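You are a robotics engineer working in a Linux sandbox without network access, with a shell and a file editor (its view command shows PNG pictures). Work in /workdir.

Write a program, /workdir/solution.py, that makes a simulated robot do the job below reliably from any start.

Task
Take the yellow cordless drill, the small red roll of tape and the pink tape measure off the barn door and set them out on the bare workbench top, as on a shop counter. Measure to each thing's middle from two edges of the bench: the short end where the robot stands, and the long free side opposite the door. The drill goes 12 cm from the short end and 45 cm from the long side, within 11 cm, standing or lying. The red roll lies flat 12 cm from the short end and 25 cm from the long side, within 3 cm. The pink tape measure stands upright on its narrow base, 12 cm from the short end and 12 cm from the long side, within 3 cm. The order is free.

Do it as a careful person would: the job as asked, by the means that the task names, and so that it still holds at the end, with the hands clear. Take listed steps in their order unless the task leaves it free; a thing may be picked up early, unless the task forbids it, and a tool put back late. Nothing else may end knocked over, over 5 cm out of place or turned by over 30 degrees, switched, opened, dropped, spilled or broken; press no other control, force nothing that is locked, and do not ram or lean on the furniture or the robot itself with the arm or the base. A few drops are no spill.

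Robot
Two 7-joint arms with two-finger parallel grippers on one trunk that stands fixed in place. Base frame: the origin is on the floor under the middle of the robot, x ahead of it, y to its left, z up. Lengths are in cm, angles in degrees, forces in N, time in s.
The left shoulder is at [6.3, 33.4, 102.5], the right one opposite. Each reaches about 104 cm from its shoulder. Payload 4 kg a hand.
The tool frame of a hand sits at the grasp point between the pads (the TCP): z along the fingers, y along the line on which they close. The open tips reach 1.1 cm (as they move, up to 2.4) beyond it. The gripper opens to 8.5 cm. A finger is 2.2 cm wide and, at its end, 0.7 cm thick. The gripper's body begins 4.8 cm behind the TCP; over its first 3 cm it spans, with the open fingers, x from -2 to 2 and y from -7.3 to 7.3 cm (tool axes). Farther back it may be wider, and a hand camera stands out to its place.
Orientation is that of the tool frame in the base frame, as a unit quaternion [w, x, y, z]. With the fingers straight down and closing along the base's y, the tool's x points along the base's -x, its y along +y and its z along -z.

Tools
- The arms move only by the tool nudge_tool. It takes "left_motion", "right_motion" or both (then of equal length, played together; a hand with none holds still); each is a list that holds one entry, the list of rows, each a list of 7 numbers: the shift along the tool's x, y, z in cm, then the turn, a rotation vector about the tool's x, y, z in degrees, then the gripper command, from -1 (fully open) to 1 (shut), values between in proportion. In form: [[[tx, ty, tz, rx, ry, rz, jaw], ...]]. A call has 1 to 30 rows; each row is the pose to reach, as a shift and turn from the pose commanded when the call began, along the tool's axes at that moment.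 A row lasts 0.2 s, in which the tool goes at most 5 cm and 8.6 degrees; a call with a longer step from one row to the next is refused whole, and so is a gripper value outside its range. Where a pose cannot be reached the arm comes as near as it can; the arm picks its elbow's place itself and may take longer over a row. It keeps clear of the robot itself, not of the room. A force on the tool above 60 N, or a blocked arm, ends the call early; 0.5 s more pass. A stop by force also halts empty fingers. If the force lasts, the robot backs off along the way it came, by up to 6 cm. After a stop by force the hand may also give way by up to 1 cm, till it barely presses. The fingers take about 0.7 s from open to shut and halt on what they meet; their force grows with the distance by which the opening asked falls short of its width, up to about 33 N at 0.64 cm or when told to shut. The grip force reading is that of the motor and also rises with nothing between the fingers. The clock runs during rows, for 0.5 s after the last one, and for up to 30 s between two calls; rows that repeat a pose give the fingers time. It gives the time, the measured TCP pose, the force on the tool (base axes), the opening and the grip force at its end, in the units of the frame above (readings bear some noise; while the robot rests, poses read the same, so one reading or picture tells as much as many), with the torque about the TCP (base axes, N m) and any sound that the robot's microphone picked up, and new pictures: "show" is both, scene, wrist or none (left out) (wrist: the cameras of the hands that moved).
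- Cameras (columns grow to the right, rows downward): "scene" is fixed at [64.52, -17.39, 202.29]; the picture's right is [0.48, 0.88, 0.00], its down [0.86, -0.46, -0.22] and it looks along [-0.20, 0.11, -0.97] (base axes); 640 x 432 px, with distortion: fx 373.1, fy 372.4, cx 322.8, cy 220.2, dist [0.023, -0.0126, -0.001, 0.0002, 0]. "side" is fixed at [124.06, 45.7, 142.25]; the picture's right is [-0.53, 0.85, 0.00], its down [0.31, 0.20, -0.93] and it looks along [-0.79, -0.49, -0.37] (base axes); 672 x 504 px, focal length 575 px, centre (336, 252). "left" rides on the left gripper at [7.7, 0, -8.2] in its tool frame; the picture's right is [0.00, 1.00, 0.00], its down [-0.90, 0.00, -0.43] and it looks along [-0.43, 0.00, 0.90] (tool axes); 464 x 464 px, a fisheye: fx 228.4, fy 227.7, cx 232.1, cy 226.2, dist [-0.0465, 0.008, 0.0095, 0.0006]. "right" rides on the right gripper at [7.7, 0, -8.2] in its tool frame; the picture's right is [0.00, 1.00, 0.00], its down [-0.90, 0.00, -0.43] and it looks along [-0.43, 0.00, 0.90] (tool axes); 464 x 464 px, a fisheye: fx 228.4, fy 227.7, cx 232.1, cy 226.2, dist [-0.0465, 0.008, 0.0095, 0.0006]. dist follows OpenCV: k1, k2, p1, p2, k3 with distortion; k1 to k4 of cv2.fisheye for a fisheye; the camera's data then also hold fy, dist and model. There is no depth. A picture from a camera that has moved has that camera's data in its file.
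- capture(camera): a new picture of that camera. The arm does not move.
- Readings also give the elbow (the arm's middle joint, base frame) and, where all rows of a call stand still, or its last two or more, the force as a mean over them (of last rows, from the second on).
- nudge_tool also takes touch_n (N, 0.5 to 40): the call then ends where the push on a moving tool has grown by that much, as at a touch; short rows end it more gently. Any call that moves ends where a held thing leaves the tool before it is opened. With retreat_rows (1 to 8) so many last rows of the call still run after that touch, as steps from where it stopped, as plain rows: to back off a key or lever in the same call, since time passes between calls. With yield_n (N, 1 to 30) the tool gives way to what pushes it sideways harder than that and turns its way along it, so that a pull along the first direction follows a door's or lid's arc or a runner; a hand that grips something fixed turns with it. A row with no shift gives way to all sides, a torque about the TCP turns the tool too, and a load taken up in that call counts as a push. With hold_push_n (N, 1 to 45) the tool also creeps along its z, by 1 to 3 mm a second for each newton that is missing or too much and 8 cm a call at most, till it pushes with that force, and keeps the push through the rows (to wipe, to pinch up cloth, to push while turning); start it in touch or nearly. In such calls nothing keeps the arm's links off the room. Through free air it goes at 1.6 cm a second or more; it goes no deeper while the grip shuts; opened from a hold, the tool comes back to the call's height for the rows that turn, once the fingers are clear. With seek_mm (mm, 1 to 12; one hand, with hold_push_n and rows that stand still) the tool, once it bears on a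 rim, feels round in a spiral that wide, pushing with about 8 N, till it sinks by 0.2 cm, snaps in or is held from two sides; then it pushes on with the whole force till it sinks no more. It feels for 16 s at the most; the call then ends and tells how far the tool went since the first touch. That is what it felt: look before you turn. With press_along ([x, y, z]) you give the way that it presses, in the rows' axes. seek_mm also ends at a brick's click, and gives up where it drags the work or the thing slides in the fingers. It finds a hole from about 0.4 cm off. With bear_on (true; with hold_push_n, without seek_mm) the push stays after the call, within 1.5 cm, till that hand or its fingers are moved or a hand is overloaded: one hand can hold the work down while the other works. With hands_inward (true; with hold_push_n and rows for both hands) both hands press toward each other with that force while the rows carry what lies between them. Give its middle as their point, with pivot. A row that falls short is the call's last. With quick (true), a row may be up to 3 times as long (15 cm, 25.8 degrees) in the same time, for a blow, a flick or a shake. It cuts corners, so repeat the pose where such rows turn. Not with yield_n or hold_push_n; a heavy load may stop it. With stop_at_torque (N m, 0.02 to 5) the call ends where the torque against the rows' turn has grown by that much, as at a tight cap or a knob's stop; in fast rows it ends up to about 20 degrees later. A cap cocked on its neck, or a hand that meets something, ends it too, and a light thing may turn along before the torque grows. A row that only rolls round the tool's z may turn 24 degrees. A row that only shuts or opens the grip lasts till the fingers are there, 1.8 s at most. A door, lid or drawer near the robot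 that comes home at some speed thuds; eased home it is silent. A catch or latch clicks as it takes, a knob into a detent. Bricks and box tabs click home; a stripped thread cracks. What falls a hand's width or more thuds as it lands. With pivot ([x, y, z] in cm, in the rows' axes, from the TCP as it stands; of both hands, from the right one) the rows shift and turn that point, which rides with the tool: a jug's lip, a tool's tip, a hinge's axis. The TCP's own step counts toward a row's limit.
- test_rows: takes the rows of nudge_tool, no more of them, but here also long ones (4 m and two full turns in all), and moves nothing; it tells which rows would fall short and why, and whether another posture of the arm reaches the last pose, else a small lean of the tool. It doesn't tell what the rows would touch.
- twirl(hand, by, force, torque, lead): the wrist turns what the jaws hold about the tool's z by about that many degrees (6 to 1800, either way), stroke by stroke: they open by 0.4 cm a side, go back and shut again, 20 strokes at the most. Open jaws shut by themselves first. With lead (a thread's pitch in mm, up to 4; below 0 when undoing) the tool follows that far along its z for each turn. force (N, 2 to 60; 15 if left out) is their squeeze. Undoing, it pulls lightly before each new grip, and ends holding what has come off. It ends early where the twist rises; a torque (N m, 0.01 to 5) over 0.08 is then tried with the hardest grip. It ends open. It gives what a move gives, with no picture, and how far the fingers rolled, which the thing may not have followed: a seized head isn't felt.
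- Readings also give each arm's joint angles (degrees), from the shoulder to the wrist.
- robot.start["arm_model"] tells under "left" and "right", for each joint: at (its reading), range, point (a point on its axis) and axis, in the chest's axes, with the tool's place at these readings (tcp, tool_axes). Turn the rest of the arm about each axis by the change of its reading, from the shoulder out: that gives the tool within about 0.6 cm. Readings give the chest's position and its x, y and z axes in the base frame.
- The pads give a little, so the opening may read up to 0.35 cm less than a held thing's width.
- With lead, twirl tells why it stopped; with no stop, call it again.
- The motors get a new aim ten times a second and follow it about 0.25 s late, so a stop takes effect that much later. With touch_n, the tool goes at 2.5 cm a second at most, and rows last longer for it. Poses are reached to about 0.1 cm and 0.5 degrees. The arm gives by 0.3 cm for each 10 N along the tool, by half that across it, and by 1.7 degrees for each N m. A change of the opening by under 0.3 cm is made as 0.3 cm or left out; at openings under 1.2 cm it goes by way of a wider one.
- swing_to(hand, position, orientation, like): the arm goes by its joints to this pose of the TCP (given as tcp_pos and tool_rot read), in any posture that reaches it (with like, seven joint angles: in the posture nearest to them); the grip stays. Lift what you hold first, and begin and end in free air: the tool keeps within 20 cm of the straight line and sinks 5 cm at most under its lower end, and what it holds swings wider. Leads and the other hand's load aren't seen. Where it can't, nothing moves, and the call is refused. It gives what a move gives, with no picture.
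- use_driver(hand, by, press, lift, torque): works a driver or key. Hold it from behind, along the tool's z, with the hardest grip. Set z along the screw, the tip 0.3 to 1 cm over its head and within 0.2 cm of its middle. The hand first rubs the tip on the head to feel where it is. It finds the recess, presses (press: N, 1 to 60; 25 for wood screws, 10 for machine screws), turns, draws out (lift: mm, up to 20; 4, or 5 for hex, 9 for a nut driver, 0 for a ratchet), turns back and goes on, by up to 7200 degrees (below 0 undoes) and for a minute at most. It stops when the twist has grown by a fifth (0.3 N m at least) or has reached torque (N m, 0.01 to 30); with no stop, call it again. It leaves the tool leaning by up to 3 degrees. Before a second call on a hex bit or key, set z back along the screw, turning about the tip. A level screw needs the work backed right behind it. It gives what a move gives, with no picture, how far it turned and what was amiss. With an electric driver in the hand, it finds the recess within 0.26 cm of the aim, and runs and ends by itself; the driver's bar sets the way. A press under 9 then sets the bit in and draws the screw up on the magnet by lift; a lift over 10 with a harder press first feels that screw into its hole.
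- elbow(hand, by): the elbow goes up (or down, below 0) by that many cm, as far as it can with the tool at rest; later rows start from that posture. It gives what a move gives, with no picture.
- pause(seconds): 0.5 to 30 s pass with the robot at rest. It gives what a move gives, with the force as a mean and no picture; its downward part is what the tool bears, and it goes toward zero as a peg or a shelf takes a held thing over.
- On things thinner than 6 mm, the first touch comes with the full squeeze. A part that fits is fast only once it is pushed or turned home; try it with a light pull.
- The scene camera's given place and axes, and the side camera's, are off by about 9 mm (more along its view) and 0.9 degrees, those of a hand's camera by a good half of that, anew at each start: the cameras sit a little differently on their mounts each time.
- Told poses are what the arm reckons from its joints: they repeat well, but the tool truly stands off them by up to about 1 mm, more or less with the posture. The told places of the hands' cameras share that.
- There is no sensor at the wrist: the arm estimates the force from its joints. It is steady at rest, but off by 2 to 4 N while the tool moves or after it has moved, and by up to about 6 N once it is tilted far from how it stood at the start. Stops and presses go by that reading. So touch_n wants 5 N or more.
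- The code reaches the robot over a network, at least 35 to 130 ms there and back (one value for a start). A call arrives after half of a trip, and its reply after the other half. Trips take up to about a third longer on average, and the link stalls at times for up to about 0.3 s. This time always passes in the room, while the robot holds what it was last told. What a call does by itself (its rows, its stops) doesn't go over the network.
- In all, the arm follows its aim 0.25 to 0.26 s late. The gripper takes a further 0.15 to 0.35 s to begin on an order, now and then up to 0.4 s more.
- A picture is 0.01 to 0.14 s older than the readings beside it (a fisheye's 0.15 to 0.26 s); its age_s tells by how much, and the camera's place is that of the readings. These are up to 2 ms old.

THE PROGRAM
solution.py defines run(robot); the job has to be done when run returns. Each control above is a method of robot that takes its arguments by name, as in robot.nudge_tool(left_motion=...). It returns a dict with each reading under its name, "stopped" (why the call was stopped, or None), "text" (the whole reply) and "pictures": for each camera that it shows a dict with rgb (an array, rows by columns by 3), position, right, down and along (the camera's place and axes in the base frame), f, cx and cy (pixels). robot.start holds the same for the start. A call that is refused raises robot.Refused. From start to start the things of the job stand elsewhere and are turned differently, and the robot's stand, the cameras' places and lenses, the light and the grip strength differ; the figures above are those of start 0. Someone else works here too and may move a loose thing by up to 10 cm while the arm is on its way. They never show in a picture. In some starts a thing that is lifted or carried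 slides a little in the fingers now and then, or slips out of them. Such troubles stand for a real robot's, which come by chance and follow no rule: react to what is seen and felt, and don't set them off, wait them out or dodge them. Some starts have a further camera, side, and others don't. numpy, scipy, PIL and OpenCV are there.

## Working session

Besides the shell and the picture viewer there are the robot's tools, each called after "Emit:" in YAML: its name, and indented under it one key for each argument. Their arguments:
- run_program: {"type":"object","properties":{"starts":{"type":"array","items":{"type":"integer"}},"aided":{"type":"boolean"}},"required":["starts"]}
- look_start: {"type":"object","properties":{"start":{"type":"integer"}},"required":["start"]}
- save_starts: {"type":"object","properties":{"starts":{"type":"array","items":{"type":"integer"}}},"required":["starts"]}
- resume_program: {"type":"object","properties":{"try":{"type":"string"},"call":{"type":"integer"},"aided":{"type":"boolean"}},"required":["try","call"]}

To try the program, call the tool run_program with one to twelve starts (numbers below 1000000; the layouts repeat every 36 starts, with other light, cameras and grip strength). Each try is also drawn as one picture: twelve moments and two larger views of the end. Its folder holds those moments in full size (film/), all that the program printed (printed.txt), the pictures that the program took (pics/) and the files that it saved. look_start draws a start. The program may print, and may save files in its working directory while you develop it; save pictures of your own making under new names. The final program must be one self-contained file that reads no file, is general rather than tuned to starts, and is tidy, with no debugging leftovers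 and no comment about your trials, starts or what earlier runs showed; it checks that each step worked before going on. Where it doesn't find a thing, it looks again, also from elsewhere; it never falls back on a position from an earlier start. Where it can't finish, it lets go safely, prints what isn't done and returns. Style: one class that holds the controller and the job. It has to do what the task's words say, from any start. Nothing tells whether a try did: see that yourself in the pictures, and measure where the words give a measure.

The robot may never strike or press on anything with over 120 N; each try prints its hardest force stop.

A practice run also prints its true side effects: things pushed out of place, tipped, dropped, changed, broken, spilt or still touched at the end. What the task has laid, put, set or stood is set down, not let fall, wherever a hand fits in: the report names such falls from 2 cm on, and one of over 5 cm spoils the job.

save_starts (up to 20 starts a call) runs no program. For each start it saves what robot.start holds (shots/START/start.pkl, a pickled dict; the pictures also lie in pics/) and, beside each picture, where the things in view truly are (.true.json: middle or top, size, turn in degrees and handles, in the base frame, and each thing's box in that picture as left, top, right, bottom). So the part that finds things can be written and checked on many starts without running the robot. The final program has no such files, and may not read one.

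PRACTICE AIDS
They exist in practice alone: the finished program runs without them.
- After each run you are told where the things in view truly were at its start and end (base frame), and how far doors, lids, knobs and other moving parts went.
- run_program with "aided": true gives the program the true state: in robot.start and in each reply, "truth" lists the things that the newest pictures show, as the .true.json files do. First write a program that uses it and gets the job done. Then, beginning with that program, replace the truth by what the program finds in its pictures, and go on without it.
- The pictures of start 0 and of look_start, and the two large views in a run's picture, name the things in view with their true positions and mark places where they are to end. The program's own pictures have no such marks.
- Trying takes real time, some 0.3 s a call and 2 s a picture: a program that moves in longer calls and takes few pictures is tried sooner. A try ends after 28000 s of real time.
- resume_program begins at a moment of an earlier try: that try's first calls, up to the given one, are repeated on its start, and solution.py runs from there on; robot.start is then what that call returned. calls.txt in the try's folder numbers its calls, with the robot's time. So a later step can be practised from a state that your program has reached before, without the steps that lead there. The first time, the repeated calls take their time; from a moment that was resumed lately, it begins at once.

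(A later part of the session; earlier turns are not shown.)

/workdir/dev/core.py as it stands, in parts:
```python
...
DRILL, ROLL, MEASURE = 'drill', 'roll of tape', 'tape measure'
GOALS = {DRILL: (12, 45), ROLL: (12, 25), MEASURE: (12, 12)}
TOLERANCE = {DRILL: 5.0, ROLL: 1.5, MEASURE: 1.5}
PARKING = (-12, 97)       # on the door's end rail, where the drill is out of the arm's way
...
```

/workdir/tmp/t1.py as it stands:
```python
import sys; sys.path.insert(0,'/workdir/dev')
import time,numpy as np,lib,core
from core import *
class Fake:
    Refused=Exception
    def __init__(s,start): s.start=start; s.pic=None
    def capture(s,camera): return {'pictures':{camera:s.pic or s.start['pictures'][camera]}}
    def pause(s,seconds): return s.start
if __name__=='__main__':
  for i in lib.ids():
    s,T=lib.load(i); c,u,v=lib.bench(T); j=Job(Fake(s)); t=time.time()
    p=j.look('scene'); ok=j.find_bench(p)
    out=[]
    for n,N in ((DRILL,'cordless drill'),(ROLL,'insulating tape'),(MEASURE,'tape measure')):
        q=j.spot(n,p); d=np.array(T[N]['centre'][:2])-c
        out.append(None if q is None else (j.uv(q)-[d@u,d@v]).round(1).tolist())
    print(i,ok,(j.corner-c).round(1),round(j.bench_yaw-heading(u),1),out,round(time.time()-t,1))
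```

```bash
cd /workdir && sed -n 330,680p dev/core.py
```

```text
    def perch(self, point):
        """A pose above all things, over a point or as near to it as the arm gets there."""
        offset = (point - self.shoulder['right'])[:2]
        radius = np.linalg.norm(offset)
        over = self.shoulder['right'][:2] + offset * np.clip(radius, 24, 60) / radius
        return np.array([*over, SAFE_HEIGHT]), facing(heading(offset), 24)

    def travel(self, point, axes):
        """Takes the empty hand to a pose: straight if there is room, else over the top."""
        here, tool = self.pose()
        parts = np.linspace(0, 1, 25)
        turns = Slerp([0, 1], Rotation.from_matrix([tool, axes]))(parts).as_matrix()
        swept = (here + np.outer(parts, point - here))[:, None] + HAND @ turns.transpose(0, 2, 1)
        depth = self.sunk(swept, self.terrain(3 + int(np.linalg.norm(point - here) / 15)))
        if depth.max() > -2.5:
            for stop in (here, point):
                if stop[2] < SAFE_HEIGHT - 3 and not self.swing(*self.perch(stop)):
                    return False
        return self.swing(point, axes)

    def make_room(self):
        """Turns the left arm aside and raises the right one over the things."""
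        point, axes = self.pose('left')
        shoulder, start = self.shoulder['left'], self.azimuth(point, 'left')
        radius = np.linalg.norm((point - shoulder)[:2])
        way = [(shoulder + turn(start + part * (70 - start)) @ (radius + part * (36 - radius), 0, point[2] - shoulder[2]),
                turn(part * (70 - start)) @ axes) for part in np.linspace(0.1, 1, 10)]
        self.move(way, step=4, spin=8, hand='left')
        point, axes = self.pose()
        yaw = self.azimuth(point)
        top = np.array([*point[:2], SAFE_HEIGHT + 2])
        self.move([(np.array([*point[:2], max(point[2], 124)]), axes), (top, turn(-15, turn(yaw)[:, 1]) @ axes)])
        return self.swing(top, facing(yaw, 15))

    # ---- Seeing ----

    def look(self, camera='right', settle=0.5):
        """A picture with its camera's corrected place (eye), axes, and the pixels that show the room (open)."""
        if camera == 'right' and settle:
            self.now = self.robot.pause(seconds=settle)
        picture = dict(self.robot.capture(camera=camera)['pictures'][camera])
        left, _, right = np.linalg.svd([picture['right'], picture['down'], picture['along']])
        picture['eye'], picture['axes'] = np.array(picture['position']), left @ right
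        shown = np.zeros(picture['rgb'].shape[:2], np.uint8)
        shown[3:-3, 3:-3] = 1
        if camera == 'right':
            shown &= cv2.circle(np.zeros_like(shown), (round(picture['cx']), round(picture['cy'])), 224, 1, -1)
            cv2.fillPoly(shown, [GRIPPER_IN_VIEW], 0)
            picture = self.remounted(picture, self.mount)
        return dict(picture, open=shown > 0)

    @staticmethod
    def remounted(picture, mount):
        return dict(picture, eye=picture['eye'] + mount[:3] @ picture['axes'], axes=turn(-1, mount[3:]) @ picture['axes'])

    def find_bench(self, picture):
        """Searches for the bench's frame that best parts a picture into grey floor, brown door and yellowish bench."""
        red, _, blue = channels(picture, 1.5, 6)
        span, middle = np.arange(-150.0, 151, 2), (60, 0)
        layout = self.floor_plan[::2, ::2]
        parts = [part.astype(np.float32) for part in (layout > BENCH_TOP, layout == BENCH_TOP)]
        anchor, best = (int(-MAP_V[0] / 2), int(-MAP_U[0] / 2)), 0
        for yaw in range(-88, 90, 2):
            corners = np.stack(np.broadcast_arrays(span[:, None], -span), -1) @ turn(yaw)[:2, :2].T + middle
            warmth = sample(picture, np.log(red / blue), np.dstack([corners, np.full(corners.shape[:2], BENCH_TOP + 1)]))
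            warmth[np.linalg.norm(corners - middle, axis=-1) > 80] = np.nan
            shown, warmth = np.isfinite(warmth).astype(np.float32), np.nan_to_num(warmth - np.nanmean(warmth))
            (door, on_door), (bench, on_bench) = [
                [cv2.filter2D(image, -1, part, anchor=anchor, borderType=cv2.BORDER_CONSTANT) for image in (warmth, shown)]
                for part in parts]
            score = (door ** 2 / (on_door + 1) + bench ** 2 / (on_bench + 1)
                     + (door + bench) ** 2 / (shown.sum() - on_door - on_bench + 1)) / (warmth ** 2).sum()
            ahead, aside = np.moveaxis(corners @ turn(yaw)[:2, :2], -1, 0)
            robot_at_end = (ahead > 20) & (ahead < 90) & (aside > -20) & (aside < 80)
            score *= robot_at_end & (bench > 0)
            if score.max() > best:
                best = score.max()
                self.corner, self.bench_yaw = corners[np.unravel_index(score.argmax(), score.shape)], yaw
        return best > 0.4

    def fit_edges(self, pictures):
        """Refines the bench's frame on its two edges, in pictures taken from over its top."""
        across, along = np.meshgrid(np.arange(-6, 6.01, 0.2), np.arange(4.0, 52))
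        points, sides = [], []
        for picture, side in product(pictures, (0, 1)):
            if self.uv(picture['eye'])[side] > 0:
                strip = self.at(*((across, along), (along, across))[side], BENCH_TOP)
                colour = picture['rgb'].astype(np.float32)
                warmth = ndimage.gaussian_filter(sample(picture, colour[..., 0] - colour[..., 2], strip), (0.6, 1.5))
                rise = warmth[:, 4:] - warmth[:, :-4]
                for row, gain, inner in zip(strip, rise, warmth[:, -8:].mean(1)):
                    if not np.isnan(gain).any() and gain.max() > max(4, 0.25 * inner):
                        points.append(row[gain.argmax() + 2])
                        sides.append(side)
        points, sides = np.array(points), np.array(sides, int)
        if np.bincount(sides, minlength=2).min() < 20:
            return False

        def misses(frame):
            return ((points[:, :2] - frame[:2]) @ turn(frame[2])[:2, :2])[np.arange(len(sides)), sides]

        frame = np.r_[self.corner, self.bench_yaw]
        for scale in (1.0, 0.25):
            frame = least_squares(misses, frame, loss='cauchy', f_scale=scale).x
        self.corner, self.bench_yaw = frame[:2], frame[2]
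        return np.bincount(sides[abs(misses(frame)) < 0.6], minlength=2).min() >= 20

    def features(self, picture):
        """Features of the wood and the hardware: their points on the bench's plane, rays and descriptors."""
        span = np.arange(-36, 36, 0.15)
        plane = self.at(12 + span[:, None], 40 + span, BENCH_TOP + 2)
        grey = np.log(sample(picture, picture['rgb'].mean(-1), plane) + 10)
        shown = ~np.isnan(grey)
        grey[~shown] = grey[shown].mean()
        detail = (128 + 200 * (grey - cv2.GaussianBlur(grey, (0, 0), 10))).clip(0, 255).astype(np.uint8)
        keys, descriptors = cv2.SIFT_create(1500, contrastThreshold=0.02).detectAndCompute(
            detail, cv2.erode(shown.astype(np.uint8), np.ones((13, 13))))
        column, row = span[0] + 0.15 * np.array([key.pt for key in keys]).reshape(-1, 2).T
        points = self.at(12 + row, 40 + column, BENCH_TOP + 2)
        along = (points - picture['eye']) @ picture['axes'].T
        return points, along / np.linalg.norm(along, axis=1, keepdims=True), descriptors

    def fit_mount(self, pictures):
        """The shift and turn of the hand camera under which the rays to shared features meet, or None."""
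        found, pairs = [self.features(picture) for picture in pictures], []
        for (i, one), (j, other) in combinations(enumerate(found), 2):
            if len(one[0]) and len(other[0]):
                near = (np.linalg.norm(one[0][:, None] - other[0], axis=2) < 5).astype(np.uint8)
                for match in cv2.BFMatcher().knnMatch(one[2], other[2], 2, mask=near):
                    if len(match) == 2 and match[0].distance < 0.7 * match[1].distance:
                        pairs.append((i, j, *one[1][match[0].queryIdx], *other[1][match[0].trainIdx]))
        pairs = np.array(pairs).reshape(-1, 8)
        eyes, axes = np.array([p['eye'] for p in pictures]), np.array([p['axes'] for p in pictures])

        def gaps(mount):
            i, j = pairs[:, :2].astype(int).T
            twist, moved = turn(1, mount[3:]).T, eyes + mount[:3] @ axes
            normal = np.cross(np.einsum('ni,nij->nj', pairs[:, 2:5] @ twist, axes[i]),
                              np.einsum('ni,nij->nj', pairs[:, 5:] @ twist, axes[j]))
            spread = np.linalg.norm(normal, axis=1)
            return ((moved[j] - moved[i]) * normal).sum(1) / spread, spread

        mount = np.zeros(6)
        gap, spread = gaps(mount)
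        pairs = pairs[(spread > 0.15) & (abs(gap) < 3)]
        for scale in (0.5, 0.15, 0.08):
            mount = least_squares(lambda m: np.r_[gaps(m)[0] / scale, m], mount, loss='cauchy').x
        return mount if (abs(gaps(mount)[0]) < 0.15).sum() > max(100, 0.4 * len(pairs)) else None

    def survey(self):
        """Finds the bench, then calibrates the hand camera and measures the edges from close by."""
        if not (self.find_bench(self.look('scene')) or self.find_bench(self.look())):
            return False
        pictures = []
        for u, v in ((12, 40), (10, 32)):
            self.swing(*self.perch(self.at(u, v, 0)))
            pictures.append(self.look())
            views = [(u, v, 25, roll) for roll in (-135, -45, 45, 135)] + [(u + 12, v - 4, 55, 0), (u - 2, v - 22, 45, 0)]
            for u_view, v_view, tilt, roll in views:
                point = self.at(u_view, v_view, BENCH_TOP + 21)
                if self.swing(point, facing(self.azimuth(point), tilt) @ turn(roll)):
                    pictures.append(self.look())
            self.swing(*self.perch(self.at(u, v + 10, 0)))
            mount = self.fit_mount(pictures)
            if mount is not None:
                corrected = [self.remounted(picture, mount) for picture in pictures]
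                if all(self.fit_edges(corrected) for _ in range(3)):
                    self.mount = mount
                    return True
        return False

    def spot(self, name, picture):
        """The rough place of the largest patch of a thing's colour in the working area, or None."""
        mask = cv2.morphologyEx(colour_mask(picture, name).astype(np.uint8), cv2.MORPH_CLOSE, np.ones((5, 5)))
        count, _, stats, centres = cv2.connectedComponentsWithStats(mask)
        if count < 2:
            return None
        along = rays(picture, centres[1:])
        distance = ((111 if name == DRILL else 91.5) - picture['eye'][2]) / np.minimum(along[:, 2], -0.1)
        points = picture['eye'] + along * distance[:, None]
        u, v = self.uv(points).T
        area = stats[1:, cv2.CC_STAT_AREA] * (distance / picture['f']) ** 2
        area *= (u > -30) & (u < np.where(v > DOOR_EDGE - 4, 70, 45)) & (v > -3) & (v < 130)
        return points[area.argmax()] if area.max() > 6 else None

    def outline(self, name, picture, near, radius):
        """The tangents to a thing's patch within a radius of a point, and which of them the gripper cuts."""
        mask = colour_mask(picture, name)
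        count, labels, stats, centres = cv2.connectedComponentsWithStats(mask.astype(np.uint8))
        if count < 2:
            return None
        along, area = rays(picture, centres[1:]), stats[1:, cv2.CC_STAT_AREA]
        area = area * (np.linalg.norm(np.cross(along, near - picture['eye']), axis=1) < radius)
        if area.max() < 60:
            return None
        distance = np.linalg.norm(near - picture['eye'])
        beside = np.linalg.norm(np.cross(along, along[area.argmax()]), axis=1) * distance < 5.5
        in_open = np.bincount(labels[picture['open']], minlength=count)[1:] > 0.3 * area
        keep = (area == area.max()) | (beside & in_open & (area > 0.04 * area.max()))
        rim = np.vstack(cv2.findContours(np.r_[0, keep][labels].astype(np.uint8), cv2.RETR_EXTERNAL,
                                         cv2.CHAIN_APPROX_NONE)[0])[:, 0]
        along = rays(picture, rim)
        basis = Rotation.align_vectors([along.mean(0), picture['axes'][0]], [UP, (1, 0, 0)], [1e3, 1])[0].as_matrix()
        local = along @ basis
        extent = local[:, :2] / local[:, 2:] @ COMPASS
        column, row = rim[extent.argmax(0)].T
        light = mask | (picture['rgb'][..., 0] > 200)
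        return dict(picture=picture, light=light, basis=basis, extent=extent.max(0), whole=picture['open'][row, column])

    @staticmethod
    def overhang(name, outlines, middle, axes):
        """By how many cm the model at a pose stands out beyond each tangent."""
        points, misses = middle + MODELS[name]['coloured'] @ axes.T, []
        for seen in outlines:
            local = (points - seen['picture']['eye']) @ seen['basis']
            miss = ((local[:, :2] / local[:, 2:].clip(1) @ COMPASS).max(0) - seen['extent']) * abs(local[:, 2].mean())
            misses.append(np.where(seen['whole'], miss, np.minimum(miss, 0)))
        return np.concatenate(misses)

    def fit(self, name, outlines, middle, axes):
        """Slides and turns a resting thing onto its outlines. Gives the misfit in cm and the pose."""
        def posed(change):
            return middle + (*change[:2], 0), turn(10 * change[2]) @ axes

        for _ in range(2):
            middle = self.resting(name, middle, axes)
            result = least_squares(lambda x: np.r_[self.overhang(name, outlines, *posed(x)), 0.03 * x], np.zeros(3),
                                   loss='soft_l1', f_scale=0.1, max_nfev=25)
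            middle, axes = posed(result.x)
            if abs(self.resting(name, middle, axes)[2] - middle[2]) < 0.1:
                break
        counted = max(sum(seen['whole'].sum() for seen in outlines), 1)
        return abs(self.overhang(name, outlines, middle, axes)).clip(0, 1).sum() / counted, middle, axes

    @staticmethod
    def wrong_marks(name, outlines, middle, axes):
        """How many of the marks in view contradict a pose."""
        wrong = 0
        for seen, (point, normal, coloured) in product(outlines, MODELS[name]['marks']):
            point = middle + axes @ point
            sight = seen['picture']['eye'] - point
            if sight @ axes @ normal > 0.25 * np.linalg.norm(sight):
                wrong += abs(sample(seen['picture'], seen['light'], point[None, None])[0, 0] - coloured) > 0.5
        return wrong

    def recognise(self, name, outlines):
        """The misfit and pose of the way of resting that suits the outlines best."""
        eye, sight = outlines[0]['picture']['eye'], outlines[0]['basis'][:, 2]
        fits = []
        for rest, yaw in product(MODELS[name]['rests'], range(0, 360, 45)):
            axes = turn(self.bench_yaw + yaw) @ rest
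            height = self.resting(name, self.things[name][0], axes)[2]
            fits.append(self.fit(name, outlines, eye + sight * (height - eye[2]) / sight[2], axes))
        return min(fits, key=lambda fit: fit[0] + 0.03 * self.wrong_marks(name, outlines, *fit[1:]))

    def inspect(self, name):
        """Looks at a thing's rough place from two sides, and measures its pose."""
        near, outlines = self.things[name][0], []
        yaw, heights = self.azimuth(near), self.terrain(5)
        for side in (10, -10) if name == DRILL else (28, -28):
            for tilt in sorted(range(-20, 75, 5), key=lambda tilt: abs(tilt - 21)):
                axes = turn(side, turn(yaw)[:, 0]) @ facing(yaw, tilt)
                point = near - 16 * axes[:, 2]
                point += UP * max(0, 3 + self.sunk(point + HAND @ axes.T, heights))
                if self.joints(point, axes) is not None:
                    if self.travel(point, axes):
                        outlines.append(self.outline(name, self.look(), near, 13))
                    break
        outlines = [seen for seen in outlines if seen and seen['whole'].mean() > 0.4]
        if not outlines:
            return False
        misfit, *self.things[name] = self.recognise(name, outlines)
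        if misfit < 0.25:
            self.known.add(name)
        return name in self.known

    def find(self, name):
        """Measures a thing's pose: where it was last seen, else where any camera sees it from above."""
        self.known.discard(name)
        if name in self.things and self.inspect(name):
            return True
        for lookout in ((12, 40), (5, 70), (30, 65), (-8, 95), (12, 15)):
            if self.pose()[0][2] < SAFE_HEIGHT - 3:
                self.swing(*self.perch(self.pose()[0]))
            self.swing(*self.perch(self.at(*lookout, 0)))
            for camera in ('right', 'scene'):
                point = self.spot(name, self.look(camera))
                if point is not None:
                    self.suppose(name, point)
                    if self.inspect(name):
                        return True
                    break
        return False

    def glance(self):
        """Notes in the scene picture the things that have not been seen yet or have been moved."""
        picture = self.look('scene')
        for name in GOALS:
            point = self.spot(name, picture)
            if point is not None:
                if name not in self.things or np.linalg.norm(point - self.in_scene.get(name, point)) > 3:
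                    self.suppose(name, point)
                self.in_scene[name] = point

    def suppose(self, name, point):
        self.things[name] = (self.resting(name, point, np.eye(3)), np.eye(3))
        self.known.discard(name)

    def confirm(self, name, leeway):
        """Refines a thing's pose in a new picture. False if it is not within the leeway of where it was."""
        middle, axes = self.things[name]
        seen = self.outline(name, self.look(), middle, 6)
        if seen:
            misfit, *pose = self.fit(name, [seen], middle, axes)
            if misfit < 0.25 and np.linalg.norm(pose[0] - middle) < leeway:
                if seen['whole'].mean() > 0.6:
                    self.things[name] = (pose[0], axes if name == ROLL and axes[2, 2] > 0.9 else pose[1])
                return True
        self.known.discard(name)
        return False

    def overlap(self, name):
        """How well a thing's patch in a new picture covers the place where it should show, from 0 to 1."""
        picture, (middle, axes) = self.look(), self.things[name]
        labels = ndimage.label(colour_mask(picture, name) & picture['open'])[0]
        expected = hull_image(labels.shape, project(picture, middle + MODELS[name]['coloured'] @ axes.T))
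        seen = hull_image(labels.shape, np.argwhere((labels > 0) & np.isin(labels, labels[expected]))[:, ::-1])
        return (seen & expected)[picture['open']].sum() / max((seen | expected)[picture['open']].sum(), 1)

    def likeness(self, name, before):
        """How alike the edges of the thing between the fingers are to those in an earlier picture, up to 1."""
        thing = ndimage.binary_dilation(colour_mask(before, name)[BETWEEN_PADS], iterations=4)
        then, now = (colour_edges(picture)[BETWEEN_PADS][thing] for picture in (before, self.look(settle=0)))
        return (then * now).sum() / (np.linalg.norm(then) * np.linalg.norm(now) + 1e-9)

    # ---- Planning ----

    def grasps(self, name):
        """The ways to hold a thing as it rests now: the tool's yaw, tilt and point, and the opening."""
        middle, axes = self.things[name]
        if name == DRILL:
            for tilt in (18, 24, 12, 30):
                yield heading(axes[:, 0]), tilt, middle + axes @ (1.3, 0, 0.4), 6.8
            return
        if name == ROLL and axes[2, 2] > 0.9:
            spans = [(self.azimuth(middle) + yaw, 6.1) for yaw in range(90, 270, 15)]
        else:
            widths = np.ptp(MODELS[name]['body'], axis=0)
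            spans = [(heading(axis), width) for axis, width in zip(axes.T, widths) if abs(axis[2]) < 0.1]
        ground = middle[2] + (MODELS[name]['body'] @ axes[2]).min()
        for (across, width), side, tilt in product(spans, (-90, 90), range(-40, 65, 5)):
```

```bash
cd /workdir && sed -n 680,1000p dev/core.py
```

```text
        for (across, width), side, tilt in product(spans, (-90, 90), range(-40, 65, 5)):
            tool = facing(across + side, tilt)
            tips = np.interp(width, (3, 6.2, 8.5), (2.4, 1.85, 1.1))
            lowest = ground + 0.25 - tips * tool[2, 2] + 1.1 * abs(tool[2, 0])
            point = middle + 0.4 * UP * (name == MEASURE and axes[2, 2] > 0.9)
            if point[2] < lowest - 0.5:
                point = point - 0.012 * tilt * turn(across + side)[:, 0]
            yield across + side, tilt, np.array([*point[:2], max(point[2], lowest)]), width

    def choose(self, name, place):
        """A plan that brings a thing to a place, else one that rights or turns it within easier reach."""
        aims = [(place, True), (STANDING_SPOT, True), (TURNING_SPOT, False), (STANDING_SPOT, False)]
        if self.things[name][1][2, 2] > 0.9:
            del aims[1:]
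        return next(filter(None, (self.plan(name, *aim) for aim in aims)), None)

    def plan(self, name, place, stand_up):
        """The best way to take a thing to a place, or None.

        With stand_up a fallen thing is pitched upright on the way, or so far that it settles upright.
        Without, it is only turned so that the hand can pitch it next time.
        """
        axes, plans = self.things[name][1], []
        for yaw, tilt, point, width in self.grasps(name):
            ahead, across, upright = axes[:, 2] @ turn(yaw)
            crosswise, fallen = abs(across) > 0.5, np.clip(heading((upright, ahead)), -90, 90)
            if not stand_up:
                options = [(0, twist, 100 * (crosswise != (twist == 0))) for twist in (-90, 0, 90)]
            elif not crosswise:
                options = [(fallen * part, twist, 200 * (1 - part) + abs(twist))
                           for part, twist in product(MODELS[name]['pitches'], (0, -45, 45))]
            else:
                continue
            for pitch, twist, cost in options:
                cost += abs(tilt - 20) + abs(tilt + pitch - 20) + 0.4 * abs(wrap(yaw - self.azimuth(point)))
                plans.append(dict(cost=cost, place=place, yaw=yaw, tilt=tilt, point=point, width=width,
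                                  pitch=pitch, twist=twist))
        line, heights = self.route(name, place, 20), self.terrain(1, without=name)
        line = line[np.linspace(0, len(line) - 1, 20).astype(int)]
        plans.sort(key=lambda plan: plan['cost'])
        return next((plan for plan in plans if self.feasible(name, plan, line, heights)), None)

    def attitudes(self, plan, line):
        """The tool's axes along a line of points, from those of the grasp to those at the place."""
        azimuths = np.array([self.azimuth(point) for point in line])
        yaws = azimuths + np.linspace(wrap(plan['yaw'] - azimuths[0]), plan['twist'], len(line))
        tilts = plan['tilt'] + np.linspace(0, plan['pitch'], len(line))
        return np.array([facing(yaw, tilt) for yaw, tilt in zip(yaws, tilts)])

    def feasible(self, name, plan, line, heights):
        """Whether the hand has room at both ends of a carry, and the arm reaches all along it."""
        middle, axes = self.things[name]
        tools = self.attitudes(plan, line)
        points = np.array([self.resting(name, point, turned @ axes) + turned @ (plan['point'] - middle)
                           for point, turned in zip(line, tools @ tools[0].T)])
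        ends = [(points[end] - back * tools[end, :, 2], tools[end]) for end in (0, -1) for back in (0, STANDOFF)]
        return (plan['tilt'] + plan['pitch'] < 73
                and all(self.sunk(point + HAND @ tool.T, heights) < -0.2 for point, tool in ends)
                and all(self.joints(*pose) is not None for pose in ends + list(zip(points + 2 * UP, tools))))

    def route(self, name, place, least):
        """At least so many points, up to 1 cm apart, along which a thing would fall as little as can be."""
        start, end = self.things[name][0], self.at(*place, 0)
        radius = int(np.hypot(*MODELS[name]['body'][MODELS[name]['body'][:, 2] < 0].T[:2]).clip(0, 6).max())
        drop = (self.terrain(radius + 2, without=name) + self.widen(-self.floor_plan, MODELS[name]['foot'])).clip(0, 15)
        cost = 1 + 2 * drop + 2 * ndimage.gaussian_filter(drop, 2.5) + 3 * (self.widen(-self.floor_plan, 9) == 0)
        index = np.arange(cost.size).reshape(cost.shape)
        inner = index[2:-2, 2:-2].ravel()
        graph = sparse.csr_matrix((cost.size, cost.size))
        for du, dv in ((1, 0), (0, 1), (1, 1), (1, -1), (2, 1), (2, -1), (1, 2), (1, -2)):
            other = inner + du * cost.shape[1] + dv
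            graph += sparse.csr_matrix((np.hypot(du, dv) * (cost.flat[inner] + cost.flat[other]), (inner, other)), graph.shape)
        nodes = [index[self.cells(start)]]
        ahead = dijkstra(graph, directed=False, indices=index[self.cells(end)], return_predecessors=True)[1]
        while ahead[nodes[-1]] >= 0:
            nodes.append(ahead[nodes[-1]])
        rows, columns = np.unravel_index(nodes, cost.shape)
        line = np.vstack([start[:2], self.at(MAP_U[rows], MAP_V[columns], 0)[1:-1, :2], end[:2]])
        length = np.r_[0, np.cumsum(np.linalg.norm(np.diff(line, axis=0), axis=1))]
        marks = np.linspace(0, length[-1], max(int(length[-1]) + 2, least))
        line = np.stack([np.interp(marks, length, column) for column in line.T], -1)
        line[1:-1] = ndimage.gaussian_filter1d(line, 1.5, axis=0, mode='nearest')[1:-1]
        return np.c_[line, np.zeros(len(line))]

    def legs(self, name, plan, held):
        """Cuts the carry into legs that end over level ground: (poses, whether it passes over a drop)."""
        middles = self.route(name, plan['place'], int((abs(plan['pitch']) + abs(plan['twist'])) / 4))
        tools = self.attitudes(plan, middles)
        line = (middles - tools @ held[0]) * (1, 1, 0)
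        body = held[0] + MODELS[name]['body'] @ held[1].T
        heights = self.terrain(2, without=name)
        lowest = np.maximum(self.sunk(line[:, None] + body @ tools.transpose(0, 2, 1), heights) + CARRY_GAP,
                            self.sunk(line[:, None] + HAND @ tools.transpose(0, 2, 1), heights) + 0.5)
        apart = abs(np.arange(len(line))[:, None] - np.arange(len(line)))
        line[:, 2] = (lowest - 1.5 * (apart - 1).clip(0)).max(1)
        footing = -self.widen(-self.floor_plan, MODELS[name]['foot'])[self.cells(middles)]
        exposed = line[:, 2] + (body @ tools[:, 2].T).min(0) - footing > CARRY_GAP + 0.5
        exposed = ndimage.binary_dilation(exposed, iterations=2) | (abs(plan['pitch']) > 10)
        longest, legs, first = 8 if name == DRILL else 25, [], 0
        for last in range(1, len(line)):
            if last == len(line) - 1 or not exposed[last] and (
                    exposed[last - 1] or exposed[last + 1] or last - first >= longest):
                legs.append((list(zip(line[first:last + 1], tools[first:last + 1])), exposed[first:last + 1].any()))
                first = last
        return legs

    # ---- Handling ----

    def load(self):
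        return -self.now['right_contact_force'][2]

    def approach(self, name, plan):
        """Brings the open fingers round a thing, checking on the way that it has stayed where it was."""
        middle, axes = self.things[name]
        offset, tool = axes.T @ (plan['point'] - middle), axes.T @ facing(plan['yaw'], plan['tilt'])
        if not self.travel(plan['point'] - STANDOFF * (axes @ tool)[:, 2], axes @ tool):
            return False
        for distance in (7, 0):
            if not self.confirm(name, 1.2):
                return False
            middle, axes = self.things[name]
            way = [(middle + axes @ (offset - along * tool[:, 2]), axes @ tool) for along in (distance + 5, distance)]
            if not self.move(way, step=0.6, touch_n=14):
                return False
        plan['yaw'] = heading((axes @ tool)[:, 1]) + 90
        return self.overlap(name) > 0.6

    def carry(self, name, plan):
        """Shuts the fingers and carries the thing over its place. Stops where it slides or snags."""
        empty = self.load()
        self.grip(1.0)
        width = self.now['right_gripper_width']
        if abs(width - plan['width']) > 0.5:
            return False
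        (point, tool), (middle, axes) = self.pose(), self.things[name]
        held = (tool.T @ (middle - point), tool.T @ axes)
        before = None if name == DRILL else self.look(settle=0)

        def still_held():
            point, tool = self.pose()
            self.things[name] = (point + tool @ held[0], tool @ held[1])
            if abs(self.now['right_gripper_width'] - width) > 0.25:
                return False
            return self.load() - empty > 9 if name == DRILL else self.likeness(name, before) > 0.6

        legs = self.legs(name, plan, held)
        self.lift(CARRY_GAP)
        for way, exposed in legs:
            if not still_held():
                return False
            if not self.move(way, **PACE[name]):
                if exposed:
                    self.get_across(name, way, width)
                still_held()
                return False
        return still_held()

    def lift(self, height):
        self.shift(height * UP, step=0.6)
        self.now = self.robot.pause(seconds=1)

    def get_across(self, name, way, width):
        """After a stop over a step: lifts a thing that has slid clear again and takes it on to level ground."""
        for rise in (1.5, 3.0, 4.5):
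            if self.now['right_gripper_width'] < 0.93 * width:
                return
            reached = np.argmin([np.linalg.norm(point + (rise - 1.5) * UP - self.pose()[0]) for point, _ in way])
            self.lift(1.5)
            if self.move([(point + rise * UP, tool) for point, tool in way[reached:]], **PACE[name]):
                return

    def set_down(self, name, empty):
        """Lowers what the fingers hold until the furniture bears it."""
        middle, axes = self.things[name]
        resting = self.resting(name, middle, axes)
        if middle[2] - resting[2] > 0.25 and (name != DRILL or self.load() - empty > 9):
            self.shift(resting - middle - 0.3 * UP, step=0.3, touch_n=10)
        for _ in range(3):
            if name == DRILL and self.load() - empty > 4:
                self.shift(-UP * (self.load() - empty) / 33, step=0.2)
        self.things[name] = (resting, axes)

    def let_go(self, name, empty):
        """Sets down what is still between the fingers, opens them and draws the hand back."""
        holding = self.jaw > 0 and self.now['right_gripper_width'] > 1.2
        if holding:
            self.set_down(name, empty)
            self.grip(-1.0)
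        point, tool = self.pose()
        back = point - STANDOFF * tool[:, 2]
        rise = 6 * UP if self.jaw > 0 or holding else -6 * tool[:, 2]
        self.move([(point + rise, tool), (np.array([*back[:2], max(back[2], point[2] + 9)]), tool)], step=1.5)
        if self.jaw > 0:
            self.grip(-1.0)

    def transfer(self, name, place):
        """One attempt to bring a thing to a place. False if the hand has no way to take it."""
        plan = self.choose(name, place)
        if plan is None:
            return False
        self.in_scene.pop(name, None)
        near = self.approach(name, plan)
        empty = self.load()
        try:
            arrived = near and self.carry(name, plan)
        finally:
            if near or np.linalg.norm(self.pose()[0] - plan['point']) < STANDOFF - 2:
                self.let_go(name, empty)
        if not (arrived and abs(plan['pitch']) < 10 and self.confirm(name, 1.5)):
            self.known.discard(name)
        return True

    # ---- The job ----

    def distance(self, name, place):
        return np.linalg.norm(self.uv(self.things[name][0]) - place) if name in self.things else np.inf

    def done(self, name):
        return (name in self.known and self.distance(name, GOALS[name]) < TOLERANCE[name]
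                and (name == DRILL or self.things[name][1][2, 2] > 0.9))

    def next_step(self):
        """The thing to see to next and where it goes, or None. The tall drill goes last and waits aside."""
        small = [name for name in (ROLL, MEASURE) if not self.done(name) and name not in self.abandoned]
        if not small:
            return None if self.done(DRILL) or DRILL in self.abandoned else (DRILL, GOALS[DRILL])
        name = min(small, key=lambda name: self.distance(name, (0, DOOR_EDGE)))
        parked = DRILL in self.known and self.distance(DRILL, PARKING) < 7
        behind_it = self.distance(DRILL, GOALS[DRILL]) < 8 and self.distance(name, (12, 10)) < 20
        return (name, GOALS[name]) if parked or behind_it or DRILL in self.abandoned else (DRILL, PARKING)

    def work(self):
        picture, checked, attempts = self.look(), False, Counter()
        for name in (ROLL, MEASURE):
            point = self.spot(name, picture)
            if point is not None:
                self.suppose(name, point)
        for _ in range(100):
            self.glance()
            step = self.next_step()
            needed = [DRILL] if step == (DRILL, PARKING) else GOALS
            unknown = [name for name in needed if name not in self.known | self.abandoned]
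            if unknown:
                self.abandoned.update(name for name in unknown if not self.find(name))
            elif step:
                checked = False
                attempts[step] += 1
                if attempts[step] > 12 or not self.transfer(*step):
                    self.abandoned.add(step[0])
            elif checked:
                return
            else:
                checked = all([self.find(name) for name in GOALS if name not in self.abandoned])

    def run(self):
        try:
            if self.make_room() and self.survey():
                self.work()
                self.travel(*self.perch(self.at(0, 40, 0)))
            else:
                print('The bench could not be measured, so nothing was moved.')
        except Exception as error:
            print('Stopped early:', repr(error))
        missing = [name for name in GOALS if not self.done(name)]
        print('Not done: ' + ', '.join(missing) + ' not in place.' if missing else 'All three things are in place.')


def run(robot):
    Job(robot).run()
```

```bash
cd /workdir && cat dev/tail.py; echo ------; cat dev/sab.py; echo -----; cat dev/brief.sh; ls runs; ls
```

```text
# ---- development only ----
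def run(robot):
    import sys, pickle, time, traceback
    real = sys.stdout
    sys.stdout = open('log.txt', 'w', buffering=1)
    np.set_printoptions(precision=2, suppress=True, linewidth=200)
    shots, truth, depth = [], {}, [0]
    names = {DRILL: 'cordless drill', ROLL: 'insulating tape', MEASURE: 'tape measure'}

    class Proxy:
        Refused, start = robot.Refused, robot.start
        calls = 0
        def __getattr__(self, key):
            def call(**kw):
                Proxy.calls += 1
                try:
                    r = getattr(robot, key)(**kw)
                except robot.Refused as e:
                    print(' ' * depth[0], 'REFUSED', key, e); raise
                for t in r.get('truth') or []: truth[t['name']] = t
                if key == 'capture':
                    shots.append(dict(tag=tag[-1] if tag else '', cam=kw['camera'], pic=r['pictures'][kw['camera']], pose=job.pose(), truth=r.get('truth'), width=job.now['right_gripper_width'], mount=job.mount, frame=(job.corner, job.bench_yaw), things=dict(job.things)))
                elif key != 'pause':
                    extra = [l for l in r['text'].split('\n') if l and not l.startswith(('left_', 'right_', 'chest', 'time_s', 'truth', 'right joints', 'stopped in'))]
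                    p = np.array(r['right_tcp_pos'])
                    print(' ' * depth[0], f"#{Proxy.calls} {key[:5]} t={r['time_s']:.1f} uvz={np.r_[job.uv(p), p[2]]} F={r['right_contact_force']} w={r['right_gripper_width']} q={np.round(r['right_joint angles']).astype(int).tolist()}", 'STOP ' + r['stopped'] if r['stopped'] else '', extra or '')
                return r
            return call

    tag = []
    job = Job(Proxy())

    def state(name):
        if name not in job.things: return ''
        m, a = job.things[name]; t = truth.get(names[name])
        text = f"uvz={np.r_[job.uv(m), m[2]]} yaw={heading(a[:, 0]):.1f} up={a[2, 2]:.2f}"
        if t: text += f" err={(m - t['centre'] - UP * 7.2 * (name == DRILL)) @ a} dyaw={wrap(heading(a[:, 0]) - t['yaw'] + 90 * (name == DRILL)):.1f} ttilt={t['tilt']}"
        return text

    def trace(key, enter):
        inner = getattr(job, key)
        def outer(*a, **k):
            label = key + ' ' + ' '.join(str(x) for x in a if isinstance(x, (str, bool, tuple, float, int)) and not (isinstance(x, tuple) and isinstance(x[0], np.ndarray)))
            if enter: print(' ' * depth[0] + label)
            depth[0] += 1; tag.append(label); t0 = time.process_time()
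            r = inner(*a, **k)
            depth[0] -= 1; tag.pop()
            out = r
            if key in ('fit',):
                if tag[-1].startswith('confirm'): print(' ' * depth[0] + f"misfit {r[0]:.3f} whole {a[1][0]['whole'].mean():.2f}")
                return r
            if key == 'recognise': out = f"{r[0]:.3f} marks {job.wrong_marks(a[0], a[1], *r[1:])} views {len(a[1])}"
            if key == 'choose' and r: out = {k: np.round(v, 1).tolist() for k, v in r.items()}
            if key == 'legs': out = [(len(w), bool(e), np.r_[job.uv(w[-1][0]), w[-1][0][2]].round(1).tolist()) for w, e in r]
            if key in ('likeness', 'overlap'): out = f"{r:.2f}" + (' LOW' if r <= .6 else '')
            if key == 'survey': out = (r, job.mount, job.corner, job.bench_yaw)
            print(' ' * depth[0] + f"<{label} pic{len(shots) - 1} {time.process_time() - t0:.1f}s: {out}", state(a[0]) if a and key in ('find', 'confirm', 'carry', 'likeness', 'overlap', 'transfer') else '')
            return r
        setattr(job, key, outer)

    if 'sabotage' in globals(): sabotage(job, robot)
    for key in ('survey', 'find', 'transfer', 'approach', 'carry', 'let_go', 'get_across'): trace(key, True)
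    for key in ('recognise', 'confirm', 'choose', 'legs', 'likeness', 'overlap', 'fit', 'suppose'): trace(key, False)
    try:
        job.run()
    except Exception:
        traceback.print_exc(file=sys.stdout); traceback.print_exc(file=real)
    finally:
        pickle.dump(shots, open('shots.pkl', 'wb'))
        print('missing', [n for n in GOALS if not job.done(n)], 't', job.now['time_s'], file=real)
------

def sabotage(job, robot):
    """Practice only: lays the tape measure down, stands the roll on edge, loosens the grip on the drill over the step."""
    rng = np.random.default_rng(int(abs(sum(robot.start['right_tcp_pos'])) * 100))
    choose, move, used = job.choose, job.move, set()
    def bad_choose(name, place):
        plan = choose(name, place)
        if name == DRILL or name in used: return plan
        used.add(name)
        spot = (12, 48); line = job.route(name, spot, 20); line = line[np.linspace(0, len(line) - 1, 20).astype(int)]
        heights = job.terrain(1, without=name)
        options = [dict(cost=0, place=spot, yaw=y, tilt=t, point=p, width=w, pitch=pi, twist=tw) for y, t, p, w in job.grasps(name)
                   for pi in ((42, -42) if name == MEASURE else (82,)) for tw in (-60, -30, 0, 30, 60) if w > 5 and t + pi > -35]
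        for k in rng.permutation(len(options)):
            if job.feasible(name, options[k], line, heights):
                print('SABOTAGE', name, options[k]); return options[k]
        return plan
    def bad_move(way, **kw):
        if kw.get('touch_n') == 12 and 'slip' not in used and job.uv(way[-1][0])[1] < 55 < job.uv(way[0][0])[1]:
            used.add('slip'); v = rng.choice(SLIP_V)
            k = int(np.argmin([abs(job.uv(p)[1] - v) for p, _ in way]))
            if move(way[:k + 1], **kw):
                print('SABOTAGE drill loosened at', v)
                job.robot.nudge_tool(right_motion=[[[0, 0, 0, 0, 0, 0, -0.66]] + [[0, 0, 0, 0, 0, 0, 1]]])
                job.now = job.robot.nudge_tool(right_motion=[[[0, 0, 0, 0, 0, 0, 1]] * 2])
            return False
        return move(way, **kw)
    job.choose, job.move = bad_choose, bad_move
SLIP_V = (59, 57, 54)
-----
#!/bin/bash
# brief log
grep -E "^(find|transfer|<find|<transfer)|STOP|REFUSED|SABOT|get_across|LOW|leant|False|Trace|Error|Not done|Stopped early|could not|All three|reach|heard|suppose" $1/log.txt | grep -v "<legs" | sed -E 's/; the commanded pose now lies.*//; s/stopped in row/row/; s/\(right hand\): //' | cut -c1-${2:-200}
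003_start1
004_start0
005_start1
005_start12
005_start17
005_start2
005_start21
005_start22
005_start6
005_start7
006_start2
006_start22
006_start7
007_start2
007_start7
008_start1
008_start13
008_start16
008_start7
009_start0
009_start1
009_start17
dev
pics
runs
shots
solution.py
start0
tmp
```

```bash
cd /workdir && cp dev/core.py dev/core_v009.py && python3 - <<'E'
s=open('dev/core.py').read()
s=s.replace("line[:, 2] = (lowest - 1.5 * (apart - 1).clip(0)).max(1)","line[:, 2] = (lowest - 2.2 * (apart - 0.5).clip(0)).max(1)")
s=s.replace("TOLERANCE = {DRILL: 5.0,","TOLERANCE = {DRILL: 3.5,")
open('dev/core.py','w').write(s)
E
cat tmp/t6.py; (time python3 tmp/t6.py > tmp/t6.out) 2>&1 | tail -3; grep -cE "NO PLAN|bad [1-9]" tmp/t6.out; tail -12 tmp/t6.out | cut -c1-260
```

```text
import sys; sys.path.insert(0,'/workdir/tmp')
from t1 import *
np.set_printoptions(precision=1,suppress=True,linewidth=200)
N={DRILL:'cordless drill',ROLL:'insulating tape',MEASURE:'tape measure'}
def setup(i):
    s,T=lib.load(i); c,u,v=lib.bench(T); j=Job(Fake(s)); j.corner=c; j.bench_yaw=heading(u)
    for n in N:
        t=T[N[n]]; j.things[n]=(np.array(t['centre'])+UP*7.2*(n==DRILL),turn(t['yaw']-90*(n==DRILL))); j.known.add(n)
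    return j
def views(j,n):
    out=[]; j2=j
    j.travel=lambda p,a:(out.append(j.joints(p,a)[[0,1,5,6]].round().astype(int).tolist()),False)[1]
    j.inspect(n); return out
def sim(j,n,place,verbose):
    nv=views(j,n); plan=j.plan(n,place,True)
    if plan is None: print('   NO PLAN',n,place); return
    tool=facing(plan['yaw'],plan['tilt']); m,a=j.things[n]; held=(tool.T@(m-plan['point']),tool.T@a)
    j.pose=lambda hand='right':(plan['point'],tool)
    L=j.legs(n,plan,held); q=[j.joints(*w) for l,_ in L for w in l]; bad=sum(x is None for x in q); q=np.array([x for x in q if x is not None])
    if verbose or bad or len(nv)<2: print('  ',n,j.uv(m),'views',len(nv),'tilt',plan['tilt'],'bad',bad,'reach',round(max(np.linalg.norm(w[0]-HAND_LENGTH*w[1][:,2]-j.shoulder['right']) for l,_ in L for w in l),1),'J1',q[:,0].min().round(),q[:,0].max().round(),'J7',q[:,6].min().round(),q[:,6].max().round(),[('E' if e else '')+','.join(str(int(round(x))) for x in j.uv(l[-1][0])) for l,e in L])
    p,t=L[-1][0][-1]; j.things[n]=(j.resting(n,p+t@held[0],t@held[1]),t@held[1])
if __name__=='__main__':
  for i in lib.ids():
    j=setup(i); print(i,j.uv(j.shoulder['right']),round(j.bench_yaw))
    for _ in range(4):
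        st=j.next_step()
        if st: sim(j,*st,i in (0,7,12,21))
real	0m9.475s
user	0m8.596s
sys	0m0.513s
0
16 [-48.2  68.5] 0
17 [-47.9  78.6] 0
18 [-42.8  73.5] 0
19 [-47.8  73.5] 0
20 [-43.1  78.6] 0
21 [-48.3  73.5] 0
   drill [-14.3  74.2] views 2 tilt 18 bad 0 reach 54.0 J1 -33.0 -8.0 J7 0.0 32.0 ['-9,79', '-9,87', '-10,95', '-11,98']
   roll of tape [20.6 69.6] views 2 tilt 20 bad 0 reach 68.5 J1 3.0 39.0 J7 -0.0 0.0 ['16,64', 'E13,49', '12,25']
   tape measure [39.1 67.9] views 2 tilt 40 bad 0 reach 70.8 J1 5.0 46.0 J7 -30.0 0.0 ['16,64', 'E13,49', '14,38', 'E20,19', '12,12']
   drill [-12.  97.] views 2 tilt 24 bad 0 reach 65.8 J1 -33.0 25.0 J7 -0.0 0.0 ['-9,90', '-9,82', '-9,74', 'E-2,69', '5,68', '9,66', 'E12,48', '13,44']
22 [-42.7  78.5] 0
23 [-37.7  73.5] 0
```

```bash
cd /workdir && grep -n -A28 "^transfer drill (12, 45)" runs/008_start13/log.txt | cut -c1-230 | tail -45
```

```text
153:transfer drill (12, 45)
154- <plan drill (12, 45) True pic51 0.0s: {'cost': 14.0, 'yaw': -26.9, 'tilt': 24, 'point': [43.0, -52.8, 113.0], 'width': 6.8, 'pitch': 0.1, 'end': [67.0, 0.4, 108.6], 'end_yaw': 29.2} 
155- approach drill
156-   #149 swing t=243.0 uvz=[ -7.46  33.66 126.03] F=[-1.5, 1.4, 0.1] w=8.53 q=[46, 27, -3, 36, 1, 93, 0]  
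157-   #150 swing t=247.1 uvz=[-15.98  94.99 125.83] F=[-0.1, 0.7, -0.3] w=8.53 q=[-27, -8, 2, 80, 0, 84, 2]  
158-   misfit 0.095 whole 1.00
159-  <confirm drill 1.2 pic52 0.0s: True uvz=[-12.03  97.03 112.62] yaw=-26.0 up=1.00 err=[ 0.12 -0.1   0.02] dyaw=2.0 ttilt=90
160-   #153 nudge t=251.8 uvz=[-13.44  96.31 119.42] F=[-1.8, -0.4, -0.6] w=8.53 q=[-27, -6, 2, 90, -1, 72, 3]  
161-   misfit 0.101 whole 1.00
162-  <confirm drill 1.2 pic53 0.0s: True uvz=[-11.99  96.98 112.62] yaw=-27.3 up=1.00 err=[ 0.14 -0.03  0.02] dyaw=0.7 ttilt=90
163-   #156 nudge t=256.5 uvz=[-10.79  97.57 112.99] F=[-1.9, 0.0, 0.4] w=8.53 q=[-26, -2, 2, 98, -1, 60, 2]  
164-  <overlap drill pic54 0.0s: 0.79 uvz=[-11.99  96.98 112.62] yaw=-27.3 up=1.00 err=[ 0.14 -0.03  0.02] dyaw=0.7 ttilt=90
165- <approach drill pic54 0.1s: True 
166- carry drill
167-   #159 nudge t=259.9 uvz=[-10.8   97.61 113.02] F=[-2.1, 0.1, 0.2] w=6.8 q=[-26, -2, 2, 98, 0, 60, 1]  
168-  <legs drill pic54 0.0s: [(9, False, [-10.5, 89.7, 114.1]), (9, False, [-10.5, 81.7, 114.1]), (9, False, [-10.3, 73.7, 114.1]), (9, False, [-4.3, 69.6, 114.1]), (9, False, [3.5, 68.7, 114.1]), (7, False, [8.5, 66.2, 114.1]), 
169-   #160 nudge t=260.9 uvz=[-10.73  97.67 113.35] F=[-1.6, -0.2, -18.1] w=6.8 q=[-26, -2, 2, 97, 0, 62, 1]  
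170-   #162 nudge t=267.5 uvz=[-10.54  89.59 114.78] F=[1.1, -0.8, -17.5] w=6.8 q=[-21, -7, -3, 99, -1, 63, 2]  
171-   #163 nudge t=271.7 uvz=[-10.53  81.69 114.14] F=[-1.9, -0.8, -18.3] w=6.8 q=[-16, -9, -8, 102, -3, 63, 4]  
172-   #164 nudge t=275.6 uvz=[-10.31  73.69 114.14] F=[-1.8, -0.7, -17.3] w=6.8 q=[-10, -8, -13, 101, -4, 63, 5]  
173-   #165 nudge t=279.4 uvz=[ -4.31  69.53 114.12] F=[-2.2, -1.9, -17.8] w=6.8 q=[-7, 1, -17, 93, 0, 62, 1]  
174-   #166 nudge t=284.0 uvz=[  3.42  68.78 114.08] F=[-1.3, 0.6, -17.4] w=6.8 q=[-4, 12, -17, 81, 5, 63, -3]  
175-   #167 nudge t=287.7 uvz=[  8.51  66.1  114.18] F=[-1.1, -0.5, -18.4] w=6.8 q=[-1, 20, -20, 70, 9, 67, -5]  
176-   #168 nudge t=291.3 uvz=[ 11.92  46.95 109.69] F=[-2.3, 1.8, -17.7] w=6.8 q=[17, 35, -21, 56, 15, 67, -8]  
177-   #169 nudge t=294.1 uvz=[ 13.17  44.45 109.72] F=[-1.0, 0.6, -18.2] w=6.8 q=[20, 39, -21, 48, 16, 71, -7]  
178- <carry drill pic54 0.1s: True uvz=[ 11.99  45.1  109.32] yaw=29.1 up=1.00 err=[0.11 0.05 0.02] dyaw=0.1 ttilt=90
179- let_go drill -0.4
180-   #170 nudge t=295.7 uvz=[ 13.15  44.5  108.63] F=[-1.1, -0.3, -16.0] w=6.8 q=[20, 39, -21, 50, 16, 69, -7]  
181-   #171 nudge t=296.9 uvz=[ 13.13  44.44 108.64] F=[-0.1, -0.8, -11.3] w=6.8 q=[20, 39, -20, 51, 16, 68, -7]  
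```

```bash
cd /workdir && cat dev/core.py dev/tail.py > solution.py && python3 -c "import ast;ast.parse(open('solution.py').read())"
```

```text
(no output)
```

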